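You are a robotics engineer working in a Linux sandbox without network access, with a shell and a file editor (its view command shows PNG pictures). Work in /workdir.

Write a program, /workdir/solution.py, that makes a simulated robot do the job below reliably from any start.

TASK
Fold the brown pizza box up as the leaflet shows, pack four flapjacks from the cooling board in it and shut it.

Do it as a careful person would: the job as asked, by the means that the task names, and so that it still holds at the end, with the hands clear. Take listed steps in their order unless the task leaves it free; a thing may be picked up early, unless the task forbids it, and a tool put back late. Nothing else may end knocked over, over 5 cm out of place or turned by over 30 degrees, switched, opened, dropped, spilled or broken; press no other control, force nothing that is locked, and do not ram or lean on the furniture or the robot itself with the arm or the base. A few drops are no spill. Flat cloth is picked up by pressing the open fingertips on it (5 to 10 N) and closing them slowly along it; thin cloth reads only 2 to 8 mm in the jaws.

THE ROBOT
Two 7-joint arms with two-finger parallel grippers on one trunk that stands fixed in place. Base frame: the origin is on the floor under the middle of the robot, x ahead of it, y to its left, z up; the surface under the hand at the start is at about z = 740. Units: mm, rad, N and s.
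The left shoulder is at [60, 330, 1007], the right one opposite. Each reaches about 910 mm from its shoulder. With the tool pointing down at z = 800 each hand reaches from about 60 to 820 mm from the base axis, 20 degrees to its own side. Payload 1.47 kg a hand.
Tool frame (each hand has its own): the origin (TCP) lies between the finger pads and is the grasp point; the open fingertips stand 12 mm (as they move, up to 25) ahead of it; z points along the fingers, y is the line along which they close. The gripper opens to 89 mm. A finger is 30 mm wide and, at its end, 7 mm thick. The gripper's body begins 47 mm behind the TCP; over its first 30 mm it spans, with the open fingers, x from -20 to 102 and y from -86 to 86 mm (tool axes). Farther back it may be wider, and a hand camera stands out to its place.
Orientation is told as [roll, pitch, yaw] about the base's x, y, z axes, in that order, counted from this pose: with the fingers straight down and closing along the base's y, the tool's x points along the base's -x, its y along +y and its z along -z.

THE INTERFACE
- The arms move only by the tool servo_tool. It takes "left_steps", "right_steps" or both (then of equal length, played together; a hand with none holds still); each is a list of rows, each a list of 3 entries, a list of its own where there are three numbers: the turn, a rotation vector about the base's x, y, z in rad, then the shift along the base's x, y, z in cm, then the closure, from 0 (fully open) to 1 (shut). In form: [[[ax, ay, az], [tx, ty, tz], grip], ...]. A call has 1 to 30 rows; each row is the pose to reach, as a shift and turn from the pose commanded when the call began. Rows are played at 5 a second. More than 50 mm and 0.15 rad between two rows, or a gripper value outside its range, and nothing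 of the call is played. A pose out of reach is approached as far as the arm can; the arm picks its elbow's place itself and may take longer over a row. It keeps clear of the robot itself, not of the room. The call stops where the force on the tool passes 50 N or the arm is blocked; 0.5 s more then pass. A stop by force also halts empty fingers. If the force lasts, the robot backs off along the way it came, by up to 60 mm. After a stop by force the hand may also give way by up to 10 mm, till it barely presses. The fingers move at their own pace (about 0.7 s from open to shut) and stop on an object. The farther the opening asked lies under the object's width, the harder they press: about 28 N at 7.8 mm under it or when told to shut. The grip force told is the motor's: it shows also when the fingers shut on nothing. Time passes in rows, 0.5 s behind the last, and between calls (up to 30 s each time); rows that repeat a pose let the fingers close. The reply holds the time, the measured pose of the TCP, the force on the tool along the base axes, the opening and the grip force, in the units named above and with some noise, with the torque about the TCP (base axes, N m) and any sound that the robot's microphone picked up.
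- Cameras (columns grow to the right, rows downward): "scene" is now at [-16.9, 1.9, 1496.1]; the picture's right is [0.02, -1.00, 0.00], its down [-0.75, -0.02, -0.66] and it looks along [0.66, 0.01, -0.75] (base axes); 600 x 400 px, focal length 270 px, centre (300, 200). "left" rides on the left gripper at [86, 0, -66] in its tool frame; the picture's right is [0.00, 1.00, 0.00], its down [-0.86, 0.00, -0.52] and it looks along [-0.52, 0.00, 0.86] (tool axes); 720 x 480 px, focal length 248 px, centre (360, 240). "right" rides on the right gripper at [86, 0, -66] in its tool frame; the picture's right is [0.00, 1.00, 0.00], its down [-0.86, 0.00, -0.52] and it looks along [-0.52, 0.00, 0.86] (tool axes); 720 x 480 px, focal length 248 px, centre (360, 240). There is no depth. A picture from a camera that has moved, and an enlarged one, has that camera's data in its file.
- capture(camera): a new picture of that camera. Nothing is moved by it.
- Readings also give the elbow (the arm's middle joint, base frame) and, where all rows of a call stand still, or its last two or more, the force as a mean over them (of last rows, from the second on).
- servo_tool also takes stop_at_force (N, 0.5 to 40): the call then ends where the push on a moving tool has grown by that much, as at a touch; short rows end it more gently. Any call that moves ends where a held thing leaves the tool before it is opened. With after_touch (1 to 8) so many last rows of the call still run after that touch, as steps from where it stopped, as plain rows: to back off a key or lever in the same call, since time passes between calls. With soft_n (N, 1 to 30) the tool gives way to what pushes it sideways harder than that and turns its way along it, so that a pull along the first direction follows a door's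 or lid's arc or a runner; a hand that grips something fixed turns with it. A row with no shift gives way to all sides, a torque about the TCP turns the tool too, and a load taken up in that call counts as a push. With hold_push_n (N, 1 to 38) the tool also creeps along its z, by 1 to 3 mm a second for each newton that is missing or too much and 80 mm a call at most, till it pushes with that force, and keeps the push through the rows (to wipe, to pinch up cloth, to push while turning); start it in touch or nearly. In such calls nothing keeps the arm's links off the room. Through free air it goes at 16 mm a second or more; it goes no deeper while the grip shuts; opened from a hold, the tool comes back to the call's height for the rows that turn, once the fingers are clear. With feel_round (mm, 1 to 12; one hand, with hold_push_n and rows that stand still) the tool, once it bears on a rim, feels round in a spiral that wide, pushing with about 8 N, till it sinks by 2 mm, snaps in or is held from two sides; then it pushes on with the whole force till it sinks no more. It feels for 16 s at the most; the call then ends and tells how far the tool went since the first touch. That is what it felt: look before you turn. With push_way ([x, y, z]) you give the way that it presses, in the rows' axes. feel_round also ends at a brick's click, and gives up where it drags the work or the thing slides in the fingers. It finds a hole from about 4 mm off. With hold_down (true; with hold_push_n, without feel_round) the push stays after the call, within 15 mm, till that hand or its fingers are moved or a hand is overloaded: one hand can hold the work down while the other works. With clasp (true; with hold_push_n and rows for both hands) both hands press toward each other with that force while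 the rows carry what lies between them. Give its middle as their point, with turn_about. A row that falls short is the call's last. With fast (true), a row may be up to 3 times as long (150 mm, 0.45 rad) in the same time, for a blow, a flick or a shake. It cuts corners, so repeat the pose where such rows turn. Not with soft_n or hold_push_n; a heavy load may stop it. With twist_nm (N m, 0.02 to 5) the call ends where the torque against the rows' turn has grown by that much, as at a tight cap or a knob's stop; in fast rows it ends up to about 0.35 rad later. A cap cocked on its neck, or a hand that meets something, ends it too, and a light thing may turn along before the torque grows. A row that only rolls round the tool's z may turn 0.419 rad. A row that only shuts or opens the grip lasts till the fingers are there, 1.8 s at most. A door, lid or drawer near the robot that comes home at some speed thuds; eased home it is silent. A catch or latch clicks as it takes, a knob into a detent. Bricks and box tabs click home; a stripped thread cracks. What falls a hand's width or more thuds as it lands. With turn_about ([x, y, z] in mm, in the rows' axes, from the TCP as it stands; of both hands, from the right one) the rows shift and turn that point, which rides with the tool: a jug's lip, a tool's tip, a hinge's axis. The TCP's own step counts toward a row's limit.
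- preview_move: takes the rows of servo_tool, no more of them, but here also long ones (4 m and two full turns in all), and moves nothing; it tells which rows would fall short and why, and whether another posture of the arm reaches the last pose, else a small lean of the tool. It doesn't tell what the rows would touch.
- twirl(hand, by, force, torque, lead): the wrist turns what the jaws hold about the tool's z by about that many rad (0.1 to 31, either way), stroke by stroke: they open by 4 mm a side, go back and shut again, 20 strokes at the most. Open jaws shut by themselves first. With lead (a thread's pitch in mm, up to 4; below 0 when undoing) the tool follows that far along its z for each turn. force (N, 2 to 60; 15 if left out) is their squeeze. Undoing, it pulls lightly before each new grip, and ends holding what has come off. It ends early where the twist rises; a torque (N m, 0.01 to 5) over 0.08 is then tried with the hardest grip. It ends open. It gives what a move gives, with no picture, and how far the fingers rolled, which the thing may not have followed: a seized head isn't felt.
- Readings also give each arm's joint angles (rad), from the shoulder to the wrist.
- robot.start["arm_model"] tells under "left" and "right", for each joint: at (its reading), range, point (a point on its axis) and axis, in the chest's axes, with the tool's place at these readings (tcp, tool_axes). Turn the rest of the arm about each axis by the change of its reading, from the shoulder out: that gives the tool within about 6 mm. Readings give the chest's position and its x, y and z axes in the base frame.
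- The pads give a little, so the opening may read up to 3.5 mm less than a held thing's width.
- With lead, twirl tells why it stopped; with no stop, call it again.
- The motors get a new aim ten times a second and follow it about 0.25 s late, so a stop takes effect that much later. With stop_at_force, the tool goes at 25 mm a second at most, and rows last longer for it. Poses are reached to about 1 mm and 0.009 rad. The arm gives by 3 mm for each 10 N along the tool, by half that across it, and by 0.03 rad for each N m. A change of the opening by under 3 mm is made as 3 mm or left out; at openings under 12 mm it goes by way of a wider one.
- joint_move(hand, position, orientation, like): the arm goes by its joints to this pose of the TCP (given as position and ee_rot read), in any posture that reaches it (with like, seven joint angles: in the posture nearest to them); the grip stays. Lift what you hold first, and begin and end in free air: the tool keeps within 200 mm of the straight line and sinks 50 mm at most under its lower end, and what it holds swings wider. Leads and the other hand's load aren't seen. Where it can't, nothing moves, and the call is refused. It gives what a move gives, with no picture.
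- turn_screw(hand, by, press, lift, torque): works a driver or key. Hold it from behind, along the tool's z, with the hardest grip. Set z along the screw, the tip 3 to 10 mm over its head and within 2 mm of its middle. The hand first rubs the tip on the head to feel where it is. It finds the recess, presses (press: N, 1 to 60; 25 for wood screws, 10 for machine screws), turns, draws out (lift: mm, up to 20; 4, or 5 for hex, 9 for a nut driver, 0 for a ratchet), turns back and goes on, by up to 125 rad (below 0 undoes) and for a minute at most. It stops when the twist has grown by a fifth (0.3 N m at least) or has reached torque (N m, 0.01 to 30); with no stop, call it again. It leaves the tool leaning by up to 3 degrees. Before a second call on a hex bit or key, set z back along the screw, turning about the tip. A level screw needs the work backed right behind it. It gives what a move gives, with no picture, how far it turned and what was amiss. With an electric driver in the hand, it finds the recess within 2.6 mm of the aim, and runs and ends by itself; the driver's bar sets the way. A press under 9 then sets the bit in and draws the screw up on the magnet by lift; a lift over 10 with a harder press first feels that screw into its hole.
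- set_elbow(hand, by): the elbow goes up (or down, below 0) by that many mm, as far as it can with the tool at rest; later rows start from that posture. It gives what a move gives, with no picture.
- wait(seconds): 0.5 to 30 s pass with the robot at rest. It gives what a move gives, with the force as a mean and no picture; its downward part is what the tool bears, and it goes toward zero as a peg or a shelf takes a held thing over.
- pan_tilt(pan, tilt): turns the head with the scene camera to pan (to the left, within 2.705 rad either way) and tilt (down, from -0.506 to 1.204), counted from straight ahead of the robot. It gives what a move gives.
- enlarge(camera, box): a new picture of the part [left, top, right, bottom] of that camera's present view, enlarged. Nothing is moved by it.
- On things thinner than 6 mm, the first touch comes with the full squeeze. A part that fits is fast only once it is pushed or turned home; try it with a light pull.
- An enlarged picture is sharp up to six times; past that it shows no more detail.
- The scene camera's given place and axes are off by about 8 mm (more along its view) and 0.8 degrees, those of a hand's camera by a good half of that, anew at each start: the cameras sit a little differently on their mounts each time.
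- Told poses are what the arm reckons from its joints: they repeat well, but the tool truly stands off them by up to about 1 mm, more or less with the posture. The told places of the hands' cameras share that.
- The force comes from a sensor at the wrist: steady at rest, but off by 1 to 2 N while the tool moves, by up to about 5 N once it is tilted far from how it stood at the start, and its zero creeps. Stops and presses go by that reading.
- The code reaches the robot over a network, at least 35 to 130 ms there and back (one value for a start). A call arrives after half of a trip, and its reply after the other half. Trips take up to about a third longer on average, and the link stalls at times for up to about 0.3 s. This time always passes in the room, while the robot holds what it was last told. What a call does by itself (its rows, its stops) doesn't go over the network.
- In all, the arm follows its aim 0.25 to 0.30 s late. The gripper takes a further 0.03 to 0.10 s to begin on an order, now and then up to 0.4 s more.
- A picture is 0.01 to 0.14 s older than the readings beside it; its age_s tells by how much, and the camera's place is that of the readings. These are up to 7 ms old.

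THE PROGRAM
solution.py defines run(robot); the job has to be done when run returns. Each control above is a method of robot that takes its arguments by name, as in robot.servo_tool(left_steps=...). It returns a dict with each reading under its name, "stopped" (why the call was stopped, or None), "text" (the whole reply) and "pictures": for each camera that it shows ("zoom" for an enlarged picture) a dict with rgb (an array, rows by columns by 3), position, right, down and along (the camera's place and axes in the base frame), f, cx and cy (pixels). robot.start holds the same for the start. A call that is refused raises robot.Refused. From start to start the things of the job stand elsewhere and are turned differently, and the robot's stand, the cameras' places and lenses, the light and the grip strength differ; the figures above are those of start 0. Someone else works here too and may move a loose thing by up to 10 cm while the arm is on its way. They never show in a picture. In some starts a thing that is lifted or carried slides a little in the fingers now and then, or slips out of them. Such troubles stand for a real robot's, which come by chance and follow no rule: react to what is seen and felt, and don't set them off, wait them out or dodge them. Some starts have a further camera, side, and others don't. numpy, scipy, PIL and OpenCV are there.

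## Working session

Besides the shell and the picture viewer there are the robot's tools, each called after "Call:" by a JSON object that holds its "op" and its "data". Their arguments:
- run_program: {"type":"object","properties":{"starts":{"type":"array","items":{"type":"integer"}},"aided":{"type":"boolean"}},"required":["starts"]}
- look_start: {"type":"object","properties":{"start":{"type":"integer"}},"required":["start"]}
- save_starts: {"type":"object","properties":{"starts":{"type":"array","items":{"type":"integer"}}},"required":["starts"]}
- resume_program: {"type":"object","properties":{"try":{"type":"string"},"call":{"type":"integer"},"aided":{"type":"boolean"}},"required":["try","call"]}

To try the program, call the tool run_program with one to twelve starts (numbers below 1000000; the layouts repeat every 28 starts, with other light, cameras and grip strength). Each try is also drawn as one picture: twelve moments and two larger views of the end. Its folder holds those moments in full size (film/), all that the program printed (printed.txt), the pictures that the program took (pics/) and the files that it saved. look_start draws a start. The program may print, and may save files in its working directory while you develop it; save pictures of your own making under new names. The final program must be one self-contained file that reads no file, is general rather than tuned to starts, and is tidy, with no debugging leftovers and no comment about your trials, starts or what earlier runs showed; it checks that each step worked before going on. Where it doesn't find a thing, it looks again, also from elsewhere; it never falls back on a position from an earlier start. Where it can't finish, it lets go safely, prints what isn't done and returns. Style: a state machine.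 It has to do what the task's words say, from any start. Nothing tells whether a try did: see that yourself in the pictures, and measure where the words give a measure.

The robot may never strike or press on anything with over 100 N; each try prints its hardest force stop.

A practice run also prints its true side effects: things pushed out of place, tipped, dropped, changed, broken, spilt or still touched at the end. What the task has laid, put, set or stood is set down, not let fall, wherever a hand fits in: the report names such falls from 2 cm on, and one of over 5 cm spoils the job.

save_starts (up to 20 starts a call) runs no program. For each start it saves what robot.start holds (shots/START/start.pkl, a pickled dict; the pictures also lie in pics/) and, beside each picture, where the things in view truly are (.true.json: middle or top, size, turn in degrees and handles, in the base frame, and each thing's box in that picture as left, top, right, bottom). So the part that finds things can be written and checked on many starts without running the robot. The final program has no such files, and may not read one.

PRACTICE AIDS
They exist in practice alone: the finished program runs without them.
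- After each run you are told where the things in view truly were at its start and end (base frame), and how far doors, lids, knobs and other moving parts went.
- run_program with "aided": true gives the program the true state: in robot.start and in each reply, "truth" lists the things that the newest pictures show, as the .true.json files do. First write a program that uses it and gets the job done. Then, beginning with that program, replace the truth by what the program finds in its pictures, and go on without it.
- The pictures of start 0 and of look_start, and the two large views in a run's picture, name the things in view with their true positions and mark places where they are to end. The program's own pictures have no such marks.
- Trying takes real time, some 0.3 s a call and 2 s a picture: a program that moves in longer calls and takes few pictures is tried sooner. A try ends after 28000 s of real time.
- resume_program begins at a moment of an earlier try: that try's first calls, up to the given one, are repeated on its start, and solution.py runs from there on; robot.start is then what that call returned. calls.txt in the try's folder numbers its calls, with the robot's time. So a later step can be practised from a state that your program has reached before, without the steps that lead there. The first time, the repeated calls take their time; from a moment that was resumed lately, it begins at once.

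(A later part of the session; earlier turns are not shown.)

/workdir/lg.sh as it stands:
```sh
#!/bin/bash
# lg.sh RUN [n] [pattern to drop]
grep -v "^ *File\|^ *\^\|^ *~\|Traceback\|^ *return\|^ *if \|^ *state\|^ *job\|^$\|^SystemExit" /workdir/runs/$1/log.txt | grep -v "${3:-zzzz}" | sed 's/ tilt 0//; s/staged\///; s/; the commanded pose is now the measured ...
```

```bash
cd /workdir && cat src/a_geom.py src/c_arms.py src/d_plans.py
```

```text
"""Fold a flat pizza box up, pack four flapjacks in it and shut it.

Lengths are in mm, forces in N and angles in degrees unless a name says otherwise.
The box frame has its origin on the table under the middle of the base and y toward the lid.
The box is worked on with its lid to the robot's right, so that its +x side is the near one.
"""
import itertools
import math
import re
from collections import Counter, namedtuple
from enum import Enum

import cv2
import numpy as np
from scipy.optimize import least_squares
from scipy.spatial.transform import Rotation

TABLE = 740.0
UP = np.array([0.0, 0.0, 1.0])


class Trouble(Exception):
    """A step did not go as it should."""


# ---------------------------------------------------------------- geometry

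def vec(*values):
    return np.array(values, float)


def sin(angle):
    return math.sin(math.radians(angle))


def cos(angle):
    return math.cos(math.radians(angle))


def heading(direction):
    return math.degrees(math.atan2(direction[1], direction[0]))


def way(angle):
    return vec(cos(angle), sin(angle), 0)


def wrap(angle, period=360):
    return (angle + period / 2) % period - period / 2


def from_rotvec(rotvec):
    return Rotation.from_rotvec(rotvec).as_matrix()


def to_rotvec(matrix):
    return Rotation.from_matrix(matrix).as_rotvec()


def about(axis, angle):
    return from_rotvec(np.asarray(axis, float) * math.radians(angle))


# ---------------------------------------------------------------- the things

CARD = 3.0
SIDES = {'far': -1, 'near': 1}
NEAR, BACK, FAR, FRONT = 0, 90, 180, -90        # headings in the box frame
FLAPJACK = vec(52, 42, 18)
BOARD_HEIGHT = 10.0

Panel = namedtuple('Panel', 'parent crease out length outline')


def strip(half_a, y_a, half_b, y_b):
    return [(-half_a, y_a), (half_a, y_a), (half_b, y_b), (-half_b, y_b)]


def blank_panels():
    """The panels of the flat blank, parents first: a point of each crease and the way out from it."""
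    panels = {
        'base': (None, (0, 76.5), (0, -1), 153, strip(81.5, -76.5, 81.5, 76.5)),
        'front wall': ('base', (0, -76.5), (0, -1), 48.1, strip(82, -76.5, 82, -124.6)),
        'wall top': ('front wall', (0, -124.6), (0, -1), 6.9, strip(79, -124.6, 79, -131.5)),
        'inner wall': ('wall top', (0, -131.5), (0, -1), 46, strip(79, -131.5, 76, -177.5)),
        'back wall': (None, (0, 76.5), (0, 1), 48.1, strip(82, 76.5, 82, 124.6)),
        'lid': ('back wall', (0, 124.6), (0, 1), 143.1, strip(77.3, 124.6, 77.3, 267.7)),
        'flap': ('lid', (0, 267.7), (0, 1), 39.8, strip(72, 267.7, 60.7, 307.5)),
    }
    for name, s in SIDES.items():
        def mirrored(*points):
            return [(s * x, y) for x, y in points]
        side = f'{name} side'
        panels[side] = ('base', (s * 81.5, 0), (s, 0), 48.5,
                        mirrored((81.5, -73.3), (130, -73.3), (130, 73.3), (81.5, 73.3)))
        panels[f'{name} front ear'] = (side, (0, -73.3), (0, -1), 60.2, mirrored(
            (84.5, -73.3), (127.7, -73.3), (127.7, -113.5), (117.7, -133.5), (84.5, -133.5)))
        panels[f'{name} back ear'] = (side, (0, 73.3), (0, 1), 55.4, mirrored(
            (84.5, 73.3), (127.7, 73.3), (127.7, 108.7), (117.7, 128.7), (84.5, 128.7)))
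        panels[f'{name} wing'] = ('lid', (s * 77.3, 0), (s, 0), 39.7, mirrored(
            (77.3, 128.5), (93, 137), (106, 151), (117, 175), (117, 246), (77.3, 261)))
        panels[f'{name} tab'] = ('inner wall', (0, -177.5), (0, -1), 3,
                                 mirrored((28, -177.5), (61, -177.5), (59, -180.5), (30, -180.5)))
    return {name: Panel(parent, vec(*crease, CARD / 2), vec(*out, 0), length, vec(*outline))
            for name, (parent, crease, out, length, outline) in panels.items()}


PANELS = blank_panels()


def prism(outline, height):
    return np.array([(x, y, z) for z in (0, height) for x, y in outline])


class Thing:
    """Something made of convex pieces that stands at x, y and yaw; `values` holds all that can vary."""

    def __init__(self, **values):
        self.values = values

    def changed(self, **values):
        return type(self)(**{**self.values, **values})

    def __getitem__(self, name):
        return self.values.get(name, 0.0)

    @property
    def axes(self):
        return about(UP, self['yaw'])

    def world(self, points):
        return np.asarray(points, float) @ self.axes.T + vec(self['x'], self['y'], TABLE + self['z'])

    def corners(self):
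        return np.vstack(list(self.pieces().values()))

    def local(self, points):
        return (np.asarray(points, float) - self.world(vec(0, 0, 0))) @ self.axes


class Box(Thing):
    """The box. A panel's name gives the angle of its crease, 0 when flat; base and back wall count from the table."""

    def pieces(self):
        frames, pieces = {None: (self.axes, self.world(vec(0, 0, 0)))}, {}
        for name, panel in PANELS.items():
            axes, origin = frames[panel.parent]
            if self[name]:
                fold = about(np.cross(panel.out, UP), self[name])
                axes, origin = axes @ fold, origin + axes @ (panel.crease - fold @ panel.crease)
            frames[name] = axes, origin
            pieces[name] = prism(panel.outline, CARD) @ axes.T + origin
        return pieces


class Flapjack(Thing):
    def pieces(self):
        x, y = FLAPJACK[:2] / 2
        return {'flapjack': self.world(prism(strip(x, -y, x, y), FLAPJACK[2]))}

    def near(self, others, distance):
        return [other for other in others if math.hypot(other['x'] - self['x'], other['y'] - self['y']) < distance]


# ---------------------------------------------------------------- arms

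OPEN = 88.8
FINGERS_DOWN = np.diag([-1.0, 1.0, -1.0])
NO_LEAN = np.zeros(3)
POSTURE = [-1.7, 1.2, 2.1, 2.1, -0.95, 1.9, 1.2]     # elbow out to the side, wrist in mid range


def swing(lean):
    return from_rotvec(np.radians(np.cross(UP, lean)))


class Pose(namedtuple('Pose', 'tcp facing lean width')):
    """A hand's pose: `facing` is the heading of its camera side, `lean` the way and angle that its body leans."""

    @classmethod
    def from_reading(cls, position, euler, width):
        axes = Rotation.from_euler('xyz', euler).as_matrix() @ FINGERS_DOWN
        body = -axes[:, 2]
        lean = way(heading(body)) * math.degrees(math.acos(min(body[2], 1)))
        return cls(vec(*position), heading(swing(lean).T @ axes[:, 0]), lean, width)

    @property
    def axes(self):
        return swing(self.lean) @ about(UP, self.facing - 180) @ FINGERS_DOWN

    def tip(self, finger=None):
        """The point between the fingertips, or the end of the pad that lies in the direction `finger`."""
        axes = self.axes
        side = 0 if finger is None else np.sign(axes[:, 1] @ finger)
        length = np.interp(self.width, [0, 18, 44.8, 70, OPEN], [24.5, 25, 23.4, 18.7, 12.4])
        return self.tcp + axes @ vec(0, side * self.width / 2, length)

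    def shifted(self, by):
        return self._replace(tcp=self.tcp + by)

    def opened(self, width):
        return self._replace(width=width)

    def tip_at(self, point, finger=None):
        return self.shifted(point - self.tip(finger))

    def rows_to(self, goal, step, turn):
        """Evenly spaced poses up to the goal. The facing never passes behind, where the wrist has its stop."""
        swept = math.hypot(goal.facing - self.facing, np.linalg.norm(goal.lean - self.lean))
        count = max(1, math.ceil(max(np.linalg.norm(goal.tcp - self.tcp) / step, swept / turn) - 1e-6))
        return [Pose(*[a + (b - a) * k / count for a, b in zip(self[:3], goal[:3])], goal.width)
                for k in range(1, count + 1)]


class Hand:
    def __init__(self, arms, name, side):
        self.arms, self.name, self.side = arms, name, side
        self.camera = Camera(0.5, 4)
        self.shoulder = vec(60, 330 * side, 1007)
        self.parked = Pose(vec(370, 470 * side, 1050), 45 * side, NO_LEAN, OPEN)
        self.pose = self.aim = self.force = self.grip = None
        self.holding = self.loaded = False

    def read(self, reply):
        self.pose = Pose.from_reading(*[reply[f'{self.name}_{key}'] for key in ('position', 'ee_rot', 'width')])
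        self.force, self.grip = vec(*reply[f'{self.name}_force']), reply[f'{self.name}_grip_force']

    def take_stock(self):
        """Count further moves from where the hand is now."""
        self.aim = self.pose.opened(self.aim.width)

    def go(self, *poses, **options):
        return self.arms.go({self: poses}, **options)

    def overstretch(self, pose):
        """By how much the pose lies beyond the arm's reach."""
        tool = pose.axes[:, 2]
        wrist = pose.tcp - 246.8 * tool - self.shoulder
        along = wrist @ tool
        return math.hypot(along, np.linalg.norm(wrist - along * tool) - 76) - 640

    def within_reach(self, pose, finger=None):
        """The pose with as much more lean toward the shoulder as the arm needs to get its fingertips there."""
        home, tip = way(heading(self.shoulder - pose.tcp)), pose.tip(finger)
        for _ in range(45):
            if self.overstretch(pose) < 0:
                break
            pose = pose._replace(lean=pose.lean + home).tip_at(tip, finger)
        return pose

    def pointing(self, point, facing, lean=NO_LEAN, width=0.0, finger=None):
        """The pose with the fingertips, or the pad that lies in the direction `finger`, at this point."""
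        return self.within_reach(Pose(np.zeros(3), wrap(facing), lean, width).tip_at(point, finger), finger)

    def at(self, box, point, facing, toward=0, lean=0, width=0.0, finger=None):
        """The same with the point and all headings given in the box frame."""
        yaw = box['yaw']
        return self.pointing(box.world(point), facing + yaw, lean * way(toward + yaw), width,
                             None if finger is None else way(finger + yaw))

    def above(self, pose, height):
        """The pose raised until the fingertips are at least this high over the table."""
        return self.within_reach(pose.shifted(UP * max(0, TABLE + height - pose.tip()[2])))

    def via(self, pose, height):
        """A path to the pose that crosses at this height."""
        return [self.above(self.aim, height), self.above(pose, height), pose]

    def press(self, force, rows=6, shift=0.0):
        """Press down with this force and keep it up while the other hand works."""
        self.go(self.aim.shifted(shift), dwell=rows - 1, hold_push_n=force, hold_down=True, push_way=[0, 0, -1])

    def hold(self, force, pull=0.0):
        """Press down on what is just below, and ease the sideways push that comes with it."""
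        for _ in range(3):
            self.press(force)
            if self.force[2] > 0.7 * force:
                self.press(force, 4, 0.6 * (self.force * vec(1, 1, 0) + pull))
                self.holding = True
                return
        raise Trouble(f'the {self.name} hand finds nothing to hold down')

    def lift_off(self, height=45):
        width, self.holding = self.aim.width, False
        lifted = self.within_reach(self.aim._replace(tcp=self.pose.tcp + UP * height))
        self.go(lifted.opened(min(width + 6, OPEN) if width else 0), step=15, dwell=1)
        self.take_stock()

    def let_go(self):
        """Set down or release whatever the hand has, wherever it is, and draw back along the fingers."""
        self.take_stock()
        carries, self.loaded, self.holding = self.loaded and self.grip > 1.5, False, False
        if carries:
            self.go(self.aim.shifted(UP * (TABLE - self.aim.tip()[2])), step=2, stop_at_force=3)
        if self.pose.width > 3:
            self.go(self.aim.opened(min(self.pose.width + (10 if carries else 26), OPEN)), dwell=2)
        if self.aim.tip()[2] < TABLE + 110:
            self.go(self.within_reach(self.aim.shifted(-45 * self.aim.axes[:, 2])), step=15)

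    def park(self):
        self.go(self.above(self.aim, 150), self.parked)


class Arms:
    """Plays paths of poses on the robot and keeps the newest readings."""

    def __init__(self, robot):
        self.robot = robot
        self.left, self.right = self.hands = Hand(self, 'left', 1), Hand(self, 'right', -1)
        self.text = ''
        self.read(robot.start)
        for hand in self.hands:
            hand.aim = hand.pose

    def read(self, reply):
        self.text = reply['text']
        for hand in self.hands:
            hand.read(reply)

    def take_posture(self):
        for hand in self.hands:
            pose = hand.parked.opened(hand.aim.width)
            euler = Rotation.from_matrix(pose.axes @ FINGERS_DOWN).as_euler('xyz')
            self.read(self.robot.joint_move(hand=hand.name, position=pose.tcp.tolist(),
                                            orientation=euler.tolist(), like=POSTURE))
            hand.aim = pose

    def go(self, paths, step=45, turn=8, dwell=0, **options):
        """Move the hands through their poses, `step` mm and `turn` degrees a row at most.

        Returns whether a touch asked for with stop_at_force ended the move.
        """
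        rows = {hand: [row for a, b in zip([hand.aim, *poses], poses) for row in a.rows_to(b, step, turn)]
                for hand, poses in paths.items()}
        count = max(map(len, rows.values())) + dwell
        rows = {hand: path + path[-1:] * (count - len(path)) for hand, path in rows.items()}
        for first in range(0, count, 30):
            stopped = self.play({hand: path[first:first + 30] for hand, path in rows.items()}, options)
            if not stopped:
                continue
            if 'stop_at_force' in options and 'changed by' in stopped:
                return True
            if 'held thing left' not in stopped or any(hand.loaded for hand in rows):
                raise Trouble(stopped.split(';')[0])
            first += int(re.search(r'row (\d+)', stopped)[1]) - 1
            return self.go({hand: path[first:] for hand, path in rows.items()}, step, turn, **options)
        return False

    def play(self, rows, options):
        steps = {f'{hand.name}_steps': [[to_rotvec(pose.axes @ hand.aim.axes.T).tolist(),
                                         ((pose.tcp - hand.aim.tcp) / 10).tolist(),
                                         float(np.clip(1 - pose.width / OPEN, 0, 1))] for pose in path]
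                 for hand, path in rows.items()}
        reply = self.robot.servo_tool(**steps, **options)
        self.read(reply)
        short = []
        for hand, path in rows.items():
            hand.aim = path[-1]
            if reply['stopped']:
                hand.take_stock()
            elif 'hold_push_n' in options:
                hand.aim = hand.aim._replace(tcp=hand.pose.tcp)
            elif f'{hand.name} hand out of reach' in self.text and np.linalg.norm(hand.pose.tcp - hand.aim.tcp) > 8:
                hand.take_stock()
                short.append(hand.name)
        if short:
            raise Trouble(f'the {short[0]} hand does not get there')
        return reply['stopped']
# ---------------------------------------------------------------- paths

WORK_YAW = 180
HAND_ROOM = vec((-150, 20, 0), (-150, 50, 0), (-137, 222, 0), (-15, -90, 0), (15, -90, 0))
PRESS_SPOTS = {'inner wall': (0, -160), 'flap': (0, 290), 'base': (0, -45), 'lid': (0, 225),
               **{f'{which} {name}': (sign * x, y) for which, sign in SIDES.items()
                  for name, x, y in (('side', 112, 0), ('front ear', 106, -108), ('back ear', 106, 105), ('wing', 97, 215))}}


def plan_route(room, box, left_most):
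    """Places through which the box is slid to where it is worked on, clear of everything else.

    That place is as far to the left as there is room, and either well inside the table or so close to its edge
    that the near side and wing stick out over it.
    """
    work_x = max(room.edge + 165, 505) if room.edge < 390 else room.edge + 98
    xs = work_x + 10 * np.arange(-16, 20)
    xs = xs[(xs > room.edge + 70) & (xs < room.edge + 300)]
    spots = np.array([(x, y) for x in xs for y in np.arange(-380, 50, 10)])
    shares = np.linspace(0, 1, 5)[:, None, None]
    outline = np.vstack([(piece + shares * (np.roll(piece, 1, 0) - piece)).reshape(-1, 3)
                         for piece in box.changed(x=0, y=0, yaw=0).pieces().values()])

    def crowding(points, yaw, wanted):
        clearance = room.clearance(spots[:, None] + (points @ about(UP, yaw).T)[:, :2]).min(1)
        return np.maximum(wanted - clearance, 0) ** 2

    turn = (WORK_YAW - box['yaw'] + 120) % 360 - 120
    yaws = box['yaw'] + turn * np.pad(np.linspace(0, 1, 2 + int(abs(turn) / 6)), 3, 'edge')
    hop = ((spots[:, None] - spots) ** 2).sum(2)
    hop = np.where(hop < 50 ** 2, hop / 50, 1e9)
    cost, parents = ((spots - vec(box['x'], box['y'])) ** 2).sum(1) / 10, []
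    for yaw in yaws:
        total = cost[:, None] + hop
        parents.append(total.argmin(0))
        overhang = room.edge + 60 - (spots[:, 0] - 60 * sin(yaw))
        cost = total.min(0) + 3 * crowding(outline, yaw, 18) + np.maximum(overhang, 0) ** 2
    cost += (spots[:, 0] - work_x) ** 2 + 4 * abs(spots[:, 1] - left_most)
    cost += 10 * crowding(np.vstack([outline, HAND_ROOM]), WORK_YAW, 28)
    route, index = [], cost.argmin()
    for yaw, parent in zip(yaws[::-1], parents[::-1]):
        route.insert(0, box.changed(x=spots[index, 0], y=spots[index, 1], yaw=yaw))
        index = parent[index]
    return route


def press_spots(arms, room, stroke):
    """The best places on the flat panels for the left and the right hand to slide the box along, if there are any."""
    box, best = stroke[0], (-math.inf, None)
    if abs(stroke[-1]['yaw'] - box['yaw']) > 76:
        return None
    spots = [vec(*spot, 0) for name, spot in PRESS_SPOTS.items() if abs(box[name]) + abs(box[PANELS[name].parent]) < 4]
    tracks = [np.array([place.world(spot) for place in stroke]) for spot in spots]
    for left, right in itertools.permutations(range(len(spots)), 2):
        gap = tracks[left] - tracks[right]
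        stretch = max(np.linalg.norm((tracks[k] - hand.shoulder)[:, :2], axis=1).max()
                      for k, hand in zip((left, right), arms.hands))
        inset = min(tracks[left][:, 0].min(), tracks[right][:, 0].min()) - room.edge
        if np.linalg.norm(gap[0]) > 210 and gap[:, 1].min() > 130 and inset > 25 and stretch < 770:
            score = np.linalg.norm(gap[0]) + min(gap[:, 1].min(), 280) + min(inset, 60) - 2 * max(stretch - 680, 0)
            best = max(best, (score, (left, right)), key=lambda entry: entry[0])
    return best[1] and [spots[k] for k in best[1]]


class Crease:
    """Poses of a hand in the plane across a crease, u outward from it and z up. The outer pad does the work."""

    def __init__(self, hand, box, name, offset, facing):
        panel = PANELS[name]
        self.hand, self.facing, self.length = hand, facing + box['yaw'], panel.length
        self.origin = box.world((*(panel.crease[:2] + offset), 0))
        self.out = box.axes @ panel.out

    def pose(self, u, z, lean=3, width=OPEN):
        return self.hand.pointing(self.origin + u * self.out + z * UP, self.facing, lean * self.out, width, self.out)

    def arc(self, angle, radius, lean=3):
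        return self.pose(radius * cos(angle), radius * sin(angle), lean)

    def on_face(self, angle, radius, width=OPEN):
        """The pad's end on the outer face of the panel when that stands at this angle."""
        half = CARD / 2
        return self.pose(radius * cos(angle) + half * sin(angle), half + radius * sin(angle) - half * cos(angle),
                         width=width)

    def feel_table(self, u, via):
        """Touch the table beside the panel's edge and count heights from there; beyond its edge, go a little deeper."""
        self.hand.go(*self.hand.via(self.pose(u, 6), via))
        touched = self.hand.go(self.pose(u, -3.5), step=2, stop_at_force=3)
        depth = (self.hand.pose.tip(self.out) - self.origin)[2]
        if depth > 3:
            raise Trouble('a finger lands on something beside the box')
        self.origin = self.origin + UP * depth
        return touched

    def lean_on_edge(self, force, dig):
        """Slide the pad against the panel's edge; returns the u at which it pushes with this force."""
        resting, u = self.hand.force, self.length - 0.8 * force
        self.hand.go(self.pose(self.length + 4, -dig), self.pose(u, -dig), self.pose(u, 2.2), step=4, dwell=1)
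        return u - np.clip((force - (self.hand.force - resting) @ self.out) / 1.1, -3, 4)


def lid_point(back, lid, radius, off=0.0):
    """The (y, z) that lies this far along the lid and this far off its outer face, with its creases at these angles."""
    hinge = vec(76.5 + 48.1 * cos(back), CARD / 2 + 48.1 * sin(back))
    return hinge + radius * vec(cos(back + lid), sin(back + lid)) + off * vec(sin(back + lid), -cos(back + lid))


def flap_point(lid, flap, radius, off=CARD / 2):
    """The same for the flap, with the back wall upright."""
    return lid_point(90, lid, 143.1) + lid_point(90, lid + flap, radius, off) - lid_point(90, 0, 0)


class Grasp:
    """A way for a hand to take a flapjack: across which of its sides, and with how much lean about the closing axis."""

    def __init__(self, hand, jack, quarter):
        self.jack, self.facing = jack, wrap(jack['yaw'] + 90 * quarter)
        self.span = FLAPJACK[1 - quarter % 2]
        self.lean = next((lean for lean in range(41) if hand.overstretch(self.over(jack, 40, lean)) < -4), math.inf)

    def over(self, jack, height, lean=None):
        """The open hand with its lowest corner this high over the flapjack's underside."""
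        lean = self.lean if lean is None else lean
        facing = self.facing + jack['yaw'] - self.jack['yaw']
        tip = jack.world((0, 0, height + 15 * sin(lean)))
        return Pose(tip, facing, -lean * way(facing), self.span + 16).tip_at(tip)

    def cost(self, others):
        pads = [self.jack.world((0, 0, 0)) + side * (self.span / 2 + 12) * way(self.facing + 90) for side in (-1, 1)]
        crowded = any(all(abs(other.local(pad))[:2] < FLAPJACK[:2] / 2 + 10) for other in others for pad in pads)
        return self.lean + 0.6 * self.span + abs(self.facing - 70) / 40 + 100 * (crowded or abs(self.facing) > 130)
```

```bash
cd /workdir && for s in 8 0; do echo "#### $s"; W=130 ./lg.sh 066_start$s 200 "leg to\|:locate" | cut -c1-130; done; sed -n 128,140p runs/066_start2/calls.txt | cut -c1-250
```

```text
#### 8
== survey 1 t=1
== align 25 t=45
== fold_sides 61 t=79
#83 t=120 check:measure (509 -90 177.3) err (1.7 -0.2 1.3) fside 90/86
#106 t=162 check:measure (506 -85 176.6) err (-3.2 -1.4 -1.4) fside 90/86 nside 93/87
== fold_ears 107 t=164
#119 t=196 check:measure (508 -85 177.5) err (0.2 -0.9 0.5) fside 83/79 nbear 90/94 fbear 89/93
#138 t=236 check:measure (506 -79 178.1) err (0.5 1.3 0.1) nbear 90/93 fbear 89/93
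== fold_front 139 t=237
#148 t=255 check:measure (507 -79 178.3) err (-0.0 1.5 -0.7) nbear 90/93 fbear 89/93
   ! 159 fold_front/latch heard: click, click
#166 t=291 check:measure (508 -78 178.3) err (0.9 0.5 0.3) fwall 96/89 fbear 89/93 nbear 90/93
== align: 167 t=293
== raise_lid 178 t=309
#186 t=330 check:measure (504 -62 179.9) err (0.3 0.9 -0.1) fwall 96/90 fbear 89/93 nbear 90/93
== fold_lid_flaps 192 t=347
#214 t=389 check:measure (505 -64 180.2) err (-0.1 0.7 0.2) tilt 7 bwall 0/7 nbear 90/93 fbear 89/93
#237 t=427 check:measure (505 -62 179.7) err (0.3 -0.2 -0.3) tilt 9 bwall 0/9 fbear 89/93 nbear 90/93 nwing 100/97
#259 t=465 check:measure (503 -59 180.1) err (0.1 1.0 0.1) tilt 9 nwing 100/97 bwall 0/9 nbear 90/93 fbear 89/92
#273 t=500 check:measure (502 -53 179.6) err (1.0 0.3 -0.4) iwall 90/93 fwall 96/90 fbear 89/92 nbear 90/93
== pack 276 t=504
  packed [] true []
While packing the four flapjacks: the box is not where it was.
== recover 292 t=532
#307 t=562 recover:measure (501 -50 179.2) err (0.5 3.4 -0.8) wtop 90/86 nwing 100/97 iwall 90/93 nbear 90/93 fwall 96/89
#307 t=562 recover:measure (502 -51 179.6) err (0.5 1.6 -0.4) wtop 90/86 nwing 100/97 iwall 90/93 nbear 90/93 fwall 96/89
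== align:: 308 t=565
== pack: 319 t=586
  packed [array([-35., -23.])] true [(array([-30., -27.,  12.]), 90, 0)]
While packing the four flapjacks: the fingers close on nothing.
== recover: 332 t=608
#333 t=608 end (510 -307 180.4) err (0.9 0.3 -0.6) nwing 100/97 lid 13/5 nbear 90/93 fwing 99/96 fbear 89/92 wtop 90/85
{'flap': 67.0, 'far wing': 96.4, 'lid': 5.4, 'near wing': 96.6, 'far back ear': 92.3, 'back wall': 31.3, 'far side': 89.1, 'near b
#### 0
== survey 1 t=1
== align 25 t=44
== fold_sides 196 t=204
#218 t=245 check:measure (535 -103 176.9) err (1.0 1.0 0.9) fside 90/87
#241 t=286 check:measure (533 -98 176.1) err (-3.9 -0.3 -0.9) fside 90/87 nside 93/87
== fold_ears 242 t=288
#254 t=318 check:measure (538 -98 177.1) err (0.7 0.1 0.1) fside 83/80 fbear 91/94 nbear 88/92
#273 t=357 check:measure (535 -93 178.3) err (-0.4 0.1 0.3) fbear 91/94 nbear 88/92 nfear 74/85 ffear 73/84
== fold_front 274 t=358
#283 t=377 check:measure (535 -93 178.3) err (-1.2 -0.1 0.3) fbear 91/94 nbear 88/92 nfear 74/85 ffear 73/84
   ! 287 fold_front/roll_front stopped in row 18 (left hand): the held thing left the tool
   ! 295 fold_front/latch heard: click, click
#302 t=415 check:measure (536 -91 178.3) err (-0.3 0.4 0.3) fwall 92/89
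== align: 303 t=416
== raise_lid 314 t=432
#322 t=454 check:measure (525 -60 179.9) err (0.3 -0.1 -0.1)
== fold_lid_flaps 328 t=471
#350 t=514 check:measure (525 -60 180.0) err (-1.6 1.5 -0.0) tilt 8 bwall 0/8
#373 t=554 check:measure (525 -58 179.6) err (-1.5 1.1 -0.4) tilt 9 bwall 0/8 nwing 102/95
#395 t=593 check:measure (524 -54 180.7) err (0.1 1.0 -0.3) tilt 9 nwing 102/95 bwall 0/9
#409 t=628 check:measure (523 -49 180.6) err (0.7 0.8 -0.4) wtop 90/87 iwall 90/93
== pack 412 t=632
  packed [] true []
  packed [] true [(array([-30., -26.,  12.]), -90, 0)]
While packing the four flapjacks: the flapjack is not in the tray.
== recover 434 t=670
#446 t=691 recover:measure (522 -48 180.6) err (0.0 2.5 -0.4) wtop 90/86 nwing 102/95 iwall 90/94
#446 t=691 recover:measure (522 -48 180.9) err (0.0 2.1 -0.1) wtop 90/86 nwing 102/95 iwall 90/94
== align:: 447 t=694
== pack: 458 t=715
  packed [array([-34., -27.])] true [(array([-29., -28.,  12.]), -89, 0)]
While packing the four flapjacks: the fingers close on nothing.
== recover: 471 t=736
#472 t=736 end (531 -299 180.4) err (-0.1 0.1 0.4) nwing 102/95 lid -16/6 bwall 46/31
{'far front ear': 89.6, 'far side': 89.1, 'inner wall': 94.9, 'wall top': 84.2, 'front wall': 89.4, 'near front ear': 89.6, 'near 
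128 227.2 s servo_tool
129 227.3 s capture
130 229.0 s servo_tool
131 232.0 s servo_tool
132 234.8 s servo_tool
133 240.3 s servo_tool
134 242.1 s servo_tool
135 243.2 s wait
136 244.6 s servo_tool
137 246.4 s servo_tool
138 248.2 s servo_tool
139 249.7 s servo_tool
140 250.9 s servo_tool
```

```bash
cd /workdir && cat src/b_vision.py; cat dev/harness.py
```

```text
# ---------------------------------------------------------------- vision

CARD_FROM_TABLE = vec(0.37, -0.07)      # step in (log red/green, log blue/green)
MAP_STEP = 3.0
MAP_ORIGIN = vec(180, -750)
MAP_SHAPE = (300, 480)


def map_points(height):
    """The world points of the overhead map's cells at this height over the table."""
    cells = np.stack(np.meshgrid(*map(np.arange, MAP_SHAPE), indexing='ij'), -1)
    return np.dstack([MAP_ORIGIN + cells * MAP_STEP, np.full(MAP_SHAPE, TABLE + height)])


def map_cells(points):
    return (np.asarray(points)[..., :2] - MAP_ORIGIN) / MAP_STEP


def sample(image, pixels):
    """The image's values at these (column, row) places, 0 outside it."""
    grid = (np.asarray(pixels).reshape(-1, pixels.shape[-2], 2) - 0.5).astype(np.float32)
    values = cv2.remap(image, grid[..., 0], grid[..., 1], cv2.INTER_LINEAR)
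    return values.reshape(pixels.shape[:-1] + image.shape[2:])


def fill_hulls(shape, outlines):
    mask = np.zeros(shape, np.uint8)
    for outline in outlines:
        hull = cv2.convexHull(np.clip(outline, -5000, 5000).astype(np.float32))
        cv2.fillConvexPoly(mask, np.round(hull * 16).astype(np.int32), 1, shift=4)
    return mask


class Camera:
    """What is learnt about one camera: how it sits on its mount and how it shows table and card."""

    def __init__(self, turn_doubt, shift_doubt):
        self.mount = np.zeros(7)        # turn, shift and the focal length's error in per cent
        self.doubt = vec(*[turn_doubt] * 3, *[shift_doubt] * 3, 1.5)
        self.table = self.card = None
        self.settled = False

    def guess_colours(self, chroma, bright):
        a, b = chroma[::3, ::3].transpose(2, 0, 1)
        lit = bright[::3, ::3] > 35
        green = lit & (a < 0) & (b < 0) & (a + b < -0.22) & (b > -0.45)
        if green.mean() > 0.025:
            self.table = np.median(chroma[::3, ::3][green], 0)
        if self.table is None:
            raise Trouble('the table is not in view')
        guess = self.table + CARD_FROM_TABLE
        brown = lit & (np.hypot(a - guess[0], b - guess[1]) < 0.07)
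        if brown.sum() > 500:
            self.card = np.median(chroma[::3, ::3][brown], 0)
        elif self.card is None:
            self.card = guess

    def settle_colours(self, views, box):
        """Take the colours for good from the blank and the table round it."""
        card, table = [], []
        for view in views:
            if view.camera is self:
                inside, lit = view.silhouette(box), view.bright > 35
                around = cv2.dilate(inside, np.ones((41, 41), np.uint8))
                card.append(view.chroma[(inside > 0) & lit])
                table.append(view.chroma[(around > inside) & lit & (view.evidence < -0.5)])
        self.card, self.table = np.median(np.vstack(card), 0), np.median(np.vstack(table), 0)
        self.settled = True


class View:
    """A picture. `brown` runs from 0 on the table to 1 on card; `plain` marks pixels that are either.

    `evidence` speaks for card (1) or table (-1), `oats` for or against flapjack.
    """

    def __init__(self, camera, picture):
        self.camera = camera
        self.position = vec(*picture['position'])
        self.axes = np.array([picture[k] for k in ('right', 'down', 'along')], float)
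        self.f, self.middle = picture['f'], vec(picture['cx'], picture['cy'])
        rgb = cv2.GaussianBlur(np.asarray(picture['rgb'], np.float32), (0, 0), 0.7) + 4
        self.shape = rgb.shape[:2]
        self.bright = rgb.mean(2)
        self.chroma = np.log(rgb[..., ::2] / rgb[..., 1:2])
        self.darkest = rgb.min(2)
        if not camera.settled:
            camera.guess_colours(self.chroma, self.bright)
        span = camera.card - camera.table
        self.brown = ((self.chroma[..., 0] - camera.table[0]) / span[0]).astype(np.float32)
        blue = self.chroma[..., 1] - camera.table[1] - self.brown * span[1]
        shade = 0.25 * np.clip(self.brown, 0, 1)
        self.plain = ((blue < 0.08) & (blue > -0.08 - shade) & (self.bright > 22)).astype(np.float32)
        self.evidence = self.plain * np.clip(4 * self.brown - 2, -1, 1)
        yellow = camera.card.sum() - self.chroma.sum(2)
        self.oats = np.where(self.brown > 0.6, np.clip((yellow - 0.04) / 0.03, -1, 1), -1).astype(np.float32)
        self.oats[self.bright < 22] = 0

    def frame(self, mount):
        """The camera's true place and its axes as rows."""
        return self.position + mount[3:6] @ self.axes, from_rotvec(np.radians(mount[:3])) @ self.axes

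    def project(self, points, mount=None):
        mount = self.camera.mount if mount is None else mount
        place, axes = self.frame(mount)
        local = (np.asarray(points) - place) @ axes.T
        return self.middle + self.f * (1 + mount[6] / 100) * local[..., :2] / np.maximum(local[..., 2:], 10)

    def scale(self, point):
        """Pixels to the millimetre at this point."""
        place, axes = self.frame(self.camera.mount)
        return self.f / max((point - place) @ axes[2], 50)

    def overhead(self, image, height=CARD / 2):
        return sample(image, self.project(map_points(height)))

    def shadow(self, thing):
        """The part of the overhead map that the thing hides from this camera."""
        place = self.frame(self.camera.mount)[0]
        outlines = [place + (p - place) * ((TABLE + CARD / 2 - place[2]) / (p[:, 2:] - place[2]))
                    for p in thing.pieces().values()]
        return fill_hulls(MAP_SHAPE, [map_cells(p)[:, ::-1] for p in outlines])

    def silhouette(self, thing):
        return fill_hulls(self.shape, [self.project(p) - 0.5 for p in thing.pieces().values()])


def search(view, box, yaws):
    """Where on the table the box's outline suits the view best, and how well (1 at most)."""
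    evidence = view.overhead(view.evidence)
    margin = 130
    padded = cv2.copyMakeBorder(evidence, *[margin] * 4, cv2.BORDER_CONSTANT, value=0)
    best = -math.inf, box
    for yaw in yaws:
        trial = box.changed(x=620.0, y=-100.0, yaw=float(yaw))
        inside = view.shadow(trial)
        around = cv2.dilate(inside, np.ones((11, 11), np.uint8))
        column, row, width, height = cv2.boundingRect(around)
        template = (2.0 * inside - around).astype(np.float32)[row:row + height, column:column + width]
        _, score, _, at = cv2.minMaxLoc(cv2.matchTemplate(padded, template, cv2.TM_CCORR))
        score /= around.sum()
        if score > best[0]:
            best = score, trial.changed(x=trial['x'] + (at[1] - margin - row) * MAP_STEP,
                                        y=trial['y'] + (at[0] - margin - column) * MAP_STEP)
    return best[1], best[0]


class Outline:
    """Points on a thing's outline in a view, each with the card-to-table edge found within reach of it."""

    def __init__(self, view, thing, reach):
        self.view = view
        corners = thing.corners()
        self.scale = view.scale(corners.mean(0))
        ends, shares, normals = self.spread(thing)
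        self.ends, self.shares, self.normals = ends, shares, normals
        run = abs((corners[ends[:, 1]] - corners[ends[:, 0]]) @ thing.axes)
        ways = np.stack([run[:, 0] > run[:, 1], run[:, 0] <= run[:, 1]], 1)
        pixels = view.project(self.points(corners))
        gap = max(3.0, 1.5 * self.scale)
        mask = view.silhouette(thing).astype(np.float32)
        free = sum(sample(mask, pixels + k * gap * normals) for k in (0.7, 1.2, 1.8)) < 0.3
        offsets = np.arange(-math.ceil(reach * self.scale + gap), math.ceil(reach * self.scale + gap) + 1)
        across = pixels[:, None] + offsets[:, None] * normals[:, None]
        brown, plain = sample(view.brown, across), sample(view.plain, across) > 0.9
        k, middle = int(round(gap)), len(offsets) // 2
        here, beyond = brown[:, k:-k - 1], brown[:, k + 1:-k]
        edge = ((here >= 0.5) & (beyond < 0.5) & (brown[:, :-2 * k - 1] > 0.7) & (brown[:, 2 * k + 1:] < 0.3)
                & plain[:, :-2 * k - 1] & plain[:, 2 * k + 1:])
        where = offsets[k:-k - 1] + (here - 0.5) / np.maximum(here - beyond, 1e-3)
        where = np.where(edge, where, np.inf)
        offset = where[np.arange(len(where)), np.argmin(abs(where), 1)]
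        found = free & np.isfinite(offset)
        self.seen = ways[free & plain[:, middle - k] & plain[:, middle + k]].sum(0)
        self.matched = ways[found & (abs(offset) < 2.5 + 1.5 * self.scale)].sum(0)
        self.ends, self.shares, self.normals = ends[found], shares[found], normals[found]
        self.targets = pixels[found] + offset[found, None] * normals[found]

    def spread(self, thing):
        """Points along every piece's hull, as pairs of corners with a share, and their outward normals."""
        ends, shares, normals, first = [], [], [], 0
        for piece in thing.pieces().values():
            pixels = self.view.project(piece)
            hull = cv2.convexHull(pixels.astype(np.float32), returnPoints=False)[:, 0]
            for a, b in zip(hull, np.roll(hull, -1)):
                along, length = pixels[b] - pixels[a], np.linalg.norm(piece[b] - piece[a])
                if length < 12 or np.linalg.norm(along) < 6:
                    continue
                normal = vec(along[1], -along[0]) / np.linalg.norm(along)
                normal *= np.sign(normal @ (pixels[a] - pixels.mean(0)))
                for share in np.linspace(4, length - 4, int(min(length, np.linalg.norm(along)) / 4)) / length:
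                    ends.append((first + a, first + b))
                    shares.append(share)
                    normals.append(normal)
            first += len(piece)
        return np.array(ends), np.array(shares)[:, None], np.array(normals)

    def points(self, corners):
        return corners[self.ends[:, 0]] * (1 - self.shares) + corners[self.ends[:, 1]] * self.shares

    def misses(self, corners, mount=None):
        """How far each point lies from its edge, in mm."""
        pixels = self.view.project(self.points(corners), mount)
        return ((pixels - self.targets) * self.normals).sum(1) / self.scale


def fit(views, box, folds=(), cameras=(), reaches=(25, 12, 6, 3)):
    """Fit the box's place, the named folds and the mounts of these cameras to the outlines in the views.

    Returns the box and the outlines that it then has.
    """
    names = ['x', 'y', 'yaw', *folds]
    for reach in reaches:
        outlines = [Outline(view, box, reach) for view in views]
        start = vec(*[box[name] for name in names])

        def unpack(numbers):
            mounts = dict(zip(cameras, numbers[len(names):].reshape(-1, 7)))
            return box.changed(**dict(zip(names, numbers))), mounts

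        def misses(numbers):
            trial, mounts = unpack(numbers)
            corners = trial.corners()
            gaps = np.concatenate([outline.misses(corners, mounts.get(outline.view.camera)) for outline in outlines])
            softened = np.sign(gaps) * np.sqrt(np.log1p((5 * gaps / reach) ** 2)) * reach / 5
            return np.concatenate([softened / 3, (numbers[:len(names)] - start) / 40,
                                   *[mount / camera.doubt for camera, mount in mounts.items()]])

        result = least_squares(misses, np.concatenate([start, *[camera.mount for camera in cameras]]),
                               x_scale='jac', max_nfev=20)
        box, mounts = unpack(result.x)
        for camera, mount in mounts.items():
            camera.mount = mount
    return box, [Outline(view, box, reaches[-1]) for view in views]


def fit_folds(views, box, names):
    """Try the named folds through their range for the angles that explain the views best.

    Card should show where the model lies, and be dark where a wall of the open tray stands.
    """
    darks = []
    for view in views:
        card = (view.evidence > 0.5) & (view.silhouette(box) > 0)
        lit = np.percentile(view.bright[card], 80) if card.any() else 255
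        darks.append((view.evidence > 0.5) * np.clip(6 - 10 * view.bright / lit, -1, 1))

    def worth(trial):
        pieces = trial.pieces()
        steep = [name for name, piece in pieces.items() if name not in ('back wall', 'lid', 'flap')
                 and piece[-1, 2] - piece[len(piece) // 2 - 1, 2] < 0.5 * CARD]
        total = -sum(abs(trial[name] - box[name]) for name in names)
        for view, dark in zip(views, darks):
            pixels = {name: view.project(piece) - 0.5 for name, piece in pieces.items()}
            total += cv2.sumElems(view.evidence * fill_hulls(view.shape, pixels.values()))[0]
            if 'lid' not in names:
                total += cv2.sumElems(dark * fill_hulls(view.shape, [pixels[name] for name in steep]))[0]
        return total

    best = box
    for name in names:
        group = [n for n in (PANELS[name].parent, name) if n in names]
        least = -24 if 'ear' in name.split() else 0
        coarse = itertools.product(*[range(least if n == name else 0, 110, 6 * len(group)) for n in group])
        best = max([best, *(best.changed(**dict(zip(group, angles))) for angles in coarse)], key=worth)
        for step in 4, 2, 1:
            fine = itertools.product(*[(best[n], max(best[n] - step, least), best[n] + step) for n in group])
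            best = max([best.changed(**dict(zip(group, angles))) for angles in fine], key=worth)
    return best


def agree(outlines):
    """Whether the model lies on the edges that the views show, on those across it as on those along it."""
    matched, seen = sum(o.matched for o in outlines), sum(o.seen for o in outlines)
    return matched.sum() >= 40 and all(matched >= 0.4 * seen - 3)


def fit_flapjack(view, evidence, jack):
    """Shift and turn the flapjack until its silhouette holds as much of the evidence as it can."""
    def worth(trial):
        away = math.hypot(trial['x'] - jack['x'], trial['y'] - jack['y'])
        return evidence[view.silhouette(trial) > 0].sum() - away * view.scale(jack.world((0, 0, 0))) ** 2

    def climb(trial):
        best = worth(trial)
        for step in 4, 4, 2, 2, 1, 1, 0.5:
            for name, change in itertools.product(('x', 'y', 'yaw'), (step, -step)):
                while (score := worth(moved := trial.changed(**{name: trial[name] + change}))) > best:
                    best, trial = score, moved
        return best, trial

    return max((climb(jack.changed(yaw=jack['yaw'] + turn)) for turn in (0, 45, 90, 135)), key=lambda c: c[0])[1]


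def find_flapjacks(view, height):
    """The flapjacks in the view, taken to lie at this height: yellow patches of their size with a speckled top."""
    evidence, found = view.oats.copy(), []
    for _ in range(12):
        patches = cv2.blur(view.overhead(evidence, height + FLAPJACK[2]), (11, 11))
        if patches.max() < 0.55:
            break
        x, y = MAP_ORIGIN + MAP_STEP * vec(*np.unravel_index(patches.argmax(), MAP_SHAPE))
        jack = fit_flapjack(view, evidence, Flapjack(x=x, y=y, z=height))
        inside = view.silhouette(jack)
        top = sample(view.darkest, view.project(jack.world(
            [[(u, v, FLAPJACK[2]) for u in range(-20, 21, 4)] for v in range(-15, 16, 3)])))
        if top.min() > 15 and np.median(abs(np.diff(top))) > 3 and evidence[inside > 0].mean() > 0.4:
            found.append(jack)
        evidence[cv2.dilate(inside, np.ones((3, 3), np.uint8)) > 0] = -1
    return found


class Room:
    """The table's near edge and how far each place on the table is from everything but the box."""

    def __init__(self, view, box):
        evidence = view.overhead(view.evidence, 0)
        green = cv2.morphologyEx((evidence < -0.5).astype(np.uint8), cv2.MORPH_OPEN, np.ones((3, 3), np.uint8))
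        hidden = cv2.dilate(view.shadow(box), np.ones((5, 5), np.uint8))
        nearest = [np.argmax(column) for column in green.T if column.sum() > 40]
        if len(nearest) < 60:
            raise Trouble("the table's edge is not in view")
        row = int(np.percentile(nearest, 30))
        self.edge = MAP_ORIGIN[0] + (row - 0.5) * MAP_STEP
        taken = (1 - (green | hidden)).astype(np.uint8)
        taken[:row + 4] = 0
        taken = cv2.morphologyEx(taken, cv2.MORPH_OPEN, np.ones((4, 4), np.uint8))
        self.distance = cv2.distanceTransform(1 - taken, cv2.DIST_L2, 5) * MAP_STEP
        self.distance -= cv2.distanceTransform(taken, cv2.DIST_L2, 5) * MAP_STEP

    def clearance(self, points):
        cells = np.clip(np.round(map_cells(points)).astype(int), 0, np.array(MAP_SHAPE) - 1)
        return self.distance[cells[..., 0], cells[..., 1]]



# ================= dev harness
import builtins, pickle, json, base64, traceback, time, zlib
np.set_printoptions(precision=1, suppress=True, linewidth=200)
_LOG = open('log.txt', 'w'); _TR = open('trace.txt', 'w')
def print(*a): builtins.print(*a, file=_LOG, flush=True); builtins.print(*a, file=_TR, flush=True)
def short(n): return n.replace('brown pizza box', '').strip().replace('right', 'near').replace('left', 'far').replace('lid wing', 'wing').replace('lid flap', 'flap') or 'box'
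class Spy:
    def __init__(s, robot, n=0):
        s.r = robot; s.start = robot.start; s.n = n; s.Refused = robot.Refused; s.t = robot.start.get('time_s', 0); s.parts = {}; s.jacks = []; s.fresh = {}; s.meta = []
    def __getattr__(s, name):
        f = getattr(s.r, name)
        def call(**kw):
            r = f(**kw); s.n += 1; s.t = r.get('time_s', s.t)
            j = s.__dict__.get('job')
            where = [x.name for x in traceback.extract_stack()[:-1] if x.name not in ('go', 'play', 'call', 'run', 'logged', '<listcomp>', '<module>', '_run_code', '_run_module_code', 'run_path', '_run_module_as_main')][-3:]
            if r.get('truth') is not None and r.get('pictures'):
                s.fresh = {short(t['name']): t for t in r['truth'] if t['name'] != 'flapjack'}; s.parts.update(s.fresh)
                s.jacks = [t for t in r['truth'] if t['name'] == 'flapjack']
            if r.get('pictures') and name in ('capture', 'enlarge'):
                s.meta.append(dict(n=s.n, cam=kw['camera'], kind=list(r['pictures'])[0], truth=r.get('truth'), box=dict(j.box.values), state=str(getattr(j, 'state', '')), where=where,
                                   mounts={k: c.mount.tolist() for k, c in (('scene', j.head), ('left', j.left.camera), ('right', j.right.camera))}))
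                json.dump(s.meta, open('meta.json', 'w'), default=float)
            elif 'left_position' in r:
                out = [f'  {s.n} t={s.t:.0f}', '/'.join(where)]
                for h in ('left', 'right'):
                    p = Pose.from_reading(*[r[f'{h}_{k}'] for k in ('position', 'ee_rot', 'width')])
                    out += [h[0].upper() + ('*' if f'{h}_steps' in kw else ' '), j.box.local(p.tip()), 'w%.1f g%.0f' % (p.width, r[h + '_grip_force']), 'F', vec(*r[h + '_force']) @ j.box.axes]
                builtins.print(*out, file=_TR, flush=True)
            x = ' | '.join(l for l in r['text'].split('\n') if l.startswith(('heard', 'stopped')) or 'out of reach' in l or 'click' in l or 'thud' in l)
            if x and 'changed by' not in x: print('   !', s.n, '/'.join(where), x[:230])
            return r
        return call
    def vs(s, box, tag=''):
        t = s.fresh.get('box'); out = [f'#{s.n} t={s.t:.0f}', tag, '(%.0f %.0f %.1f)' % (box['x'], box['y'], box['yaw'] % 360)]
        if t: out.append('err (%.1f %.1f %.1f) tilt %s' % (box['x'] - t['centre'][0], box['y'] - t['centre'][1], wrap(box['yaw'] - t['yaw']), t['tilt']))
        out += ['%s %.0f/%.0f' % (''.join(w[0] for w in k.split()[:-1]) + k.split()[-1], box[k], v['now']) for k, v in s.fresh.items() if 'now' in v and (abs(v['now'] - box[k]) > 2.5)]
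        print(*out)
SNAPS = {}
def snapshot(job, spy, tag):
    d = dict(n=spy.n, box=job.box.values, cams=[dict(c.__dict__) for c in (job.head, job.left.camera, job.right.camera)],
             room=job.room and dict(edge=job.room.edge, distance=np.round(job.room.distance).astype(np.int16)), aims=[tuple(h.aim) for h in job.arms.hands], place=job.place.values, pending=job.pending.name, holding=[h.holding for h in job.arms.hands],
             extra={k: v for k, v in job.__dict__.items() if isinstance(v, (int, float, str, Counter))})
    SNAPS[tag] = (spy.n, base64.b64encode(zlib.compress(pickle.dumps(d))).decode())
    json.dump(SNAPS, open('snaps.json', 'w'))
def restore(job, spy, blob):
    d = pickle.loads(zlib.decompress(base64.b64decode(blob)))
    spy.n = d['n']; job.box = Box(**d['box']); job.__dict__.update(d['extra'])
    for c, v in zip((job.head, job.left.camera, job.right.camera), d['cams']): c.__dict__.update(v)
    job.room = Room.__new__(Room); job.room.edge = d['room']['edge']; job.room.distance = d['room']['distance'].astype(np.float32)
    for h, a, k in zip(job.arms.hands, d['aims'], d['holding']): h.aim = Pose(*a); h.holding = k
    job.place = Box(**d['place']); job.pending = State[d['pending']]; job.troubles = 0
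def watch(job, spy, *names):
    for name in names:
        def logged(*a, _f=getattr(job, name), _n=name, **k):
            try: return _f(*a, **k)
            finally: spy.vs(job.box, traceback.extract_stack()[-2].name + ':' + _n)
        setattr(job, name, logged)
def resumed(robot, n=None, **box):
    spy = Spy(robot); job = spy.job = Job(spy); restore(job, spy, SNAP[1])
    if n:
        spy.n = n
        for h in job.arms.hands: h.aim = h.pose
    job.box = job.box.changed(**box)
    return spy, job
def angles(spy, cam, tag, *names):
    spy.capture(camera=cam); t = spy.fresh.get('box', {})
    print('     ', tag, {n: v['now'] for n, v in spy.fresh.items() if 'now' in v and (not names or n in names)}, t.get('centre'), t.get('yaw'), t.get('tilt'))
SNAP = None
```

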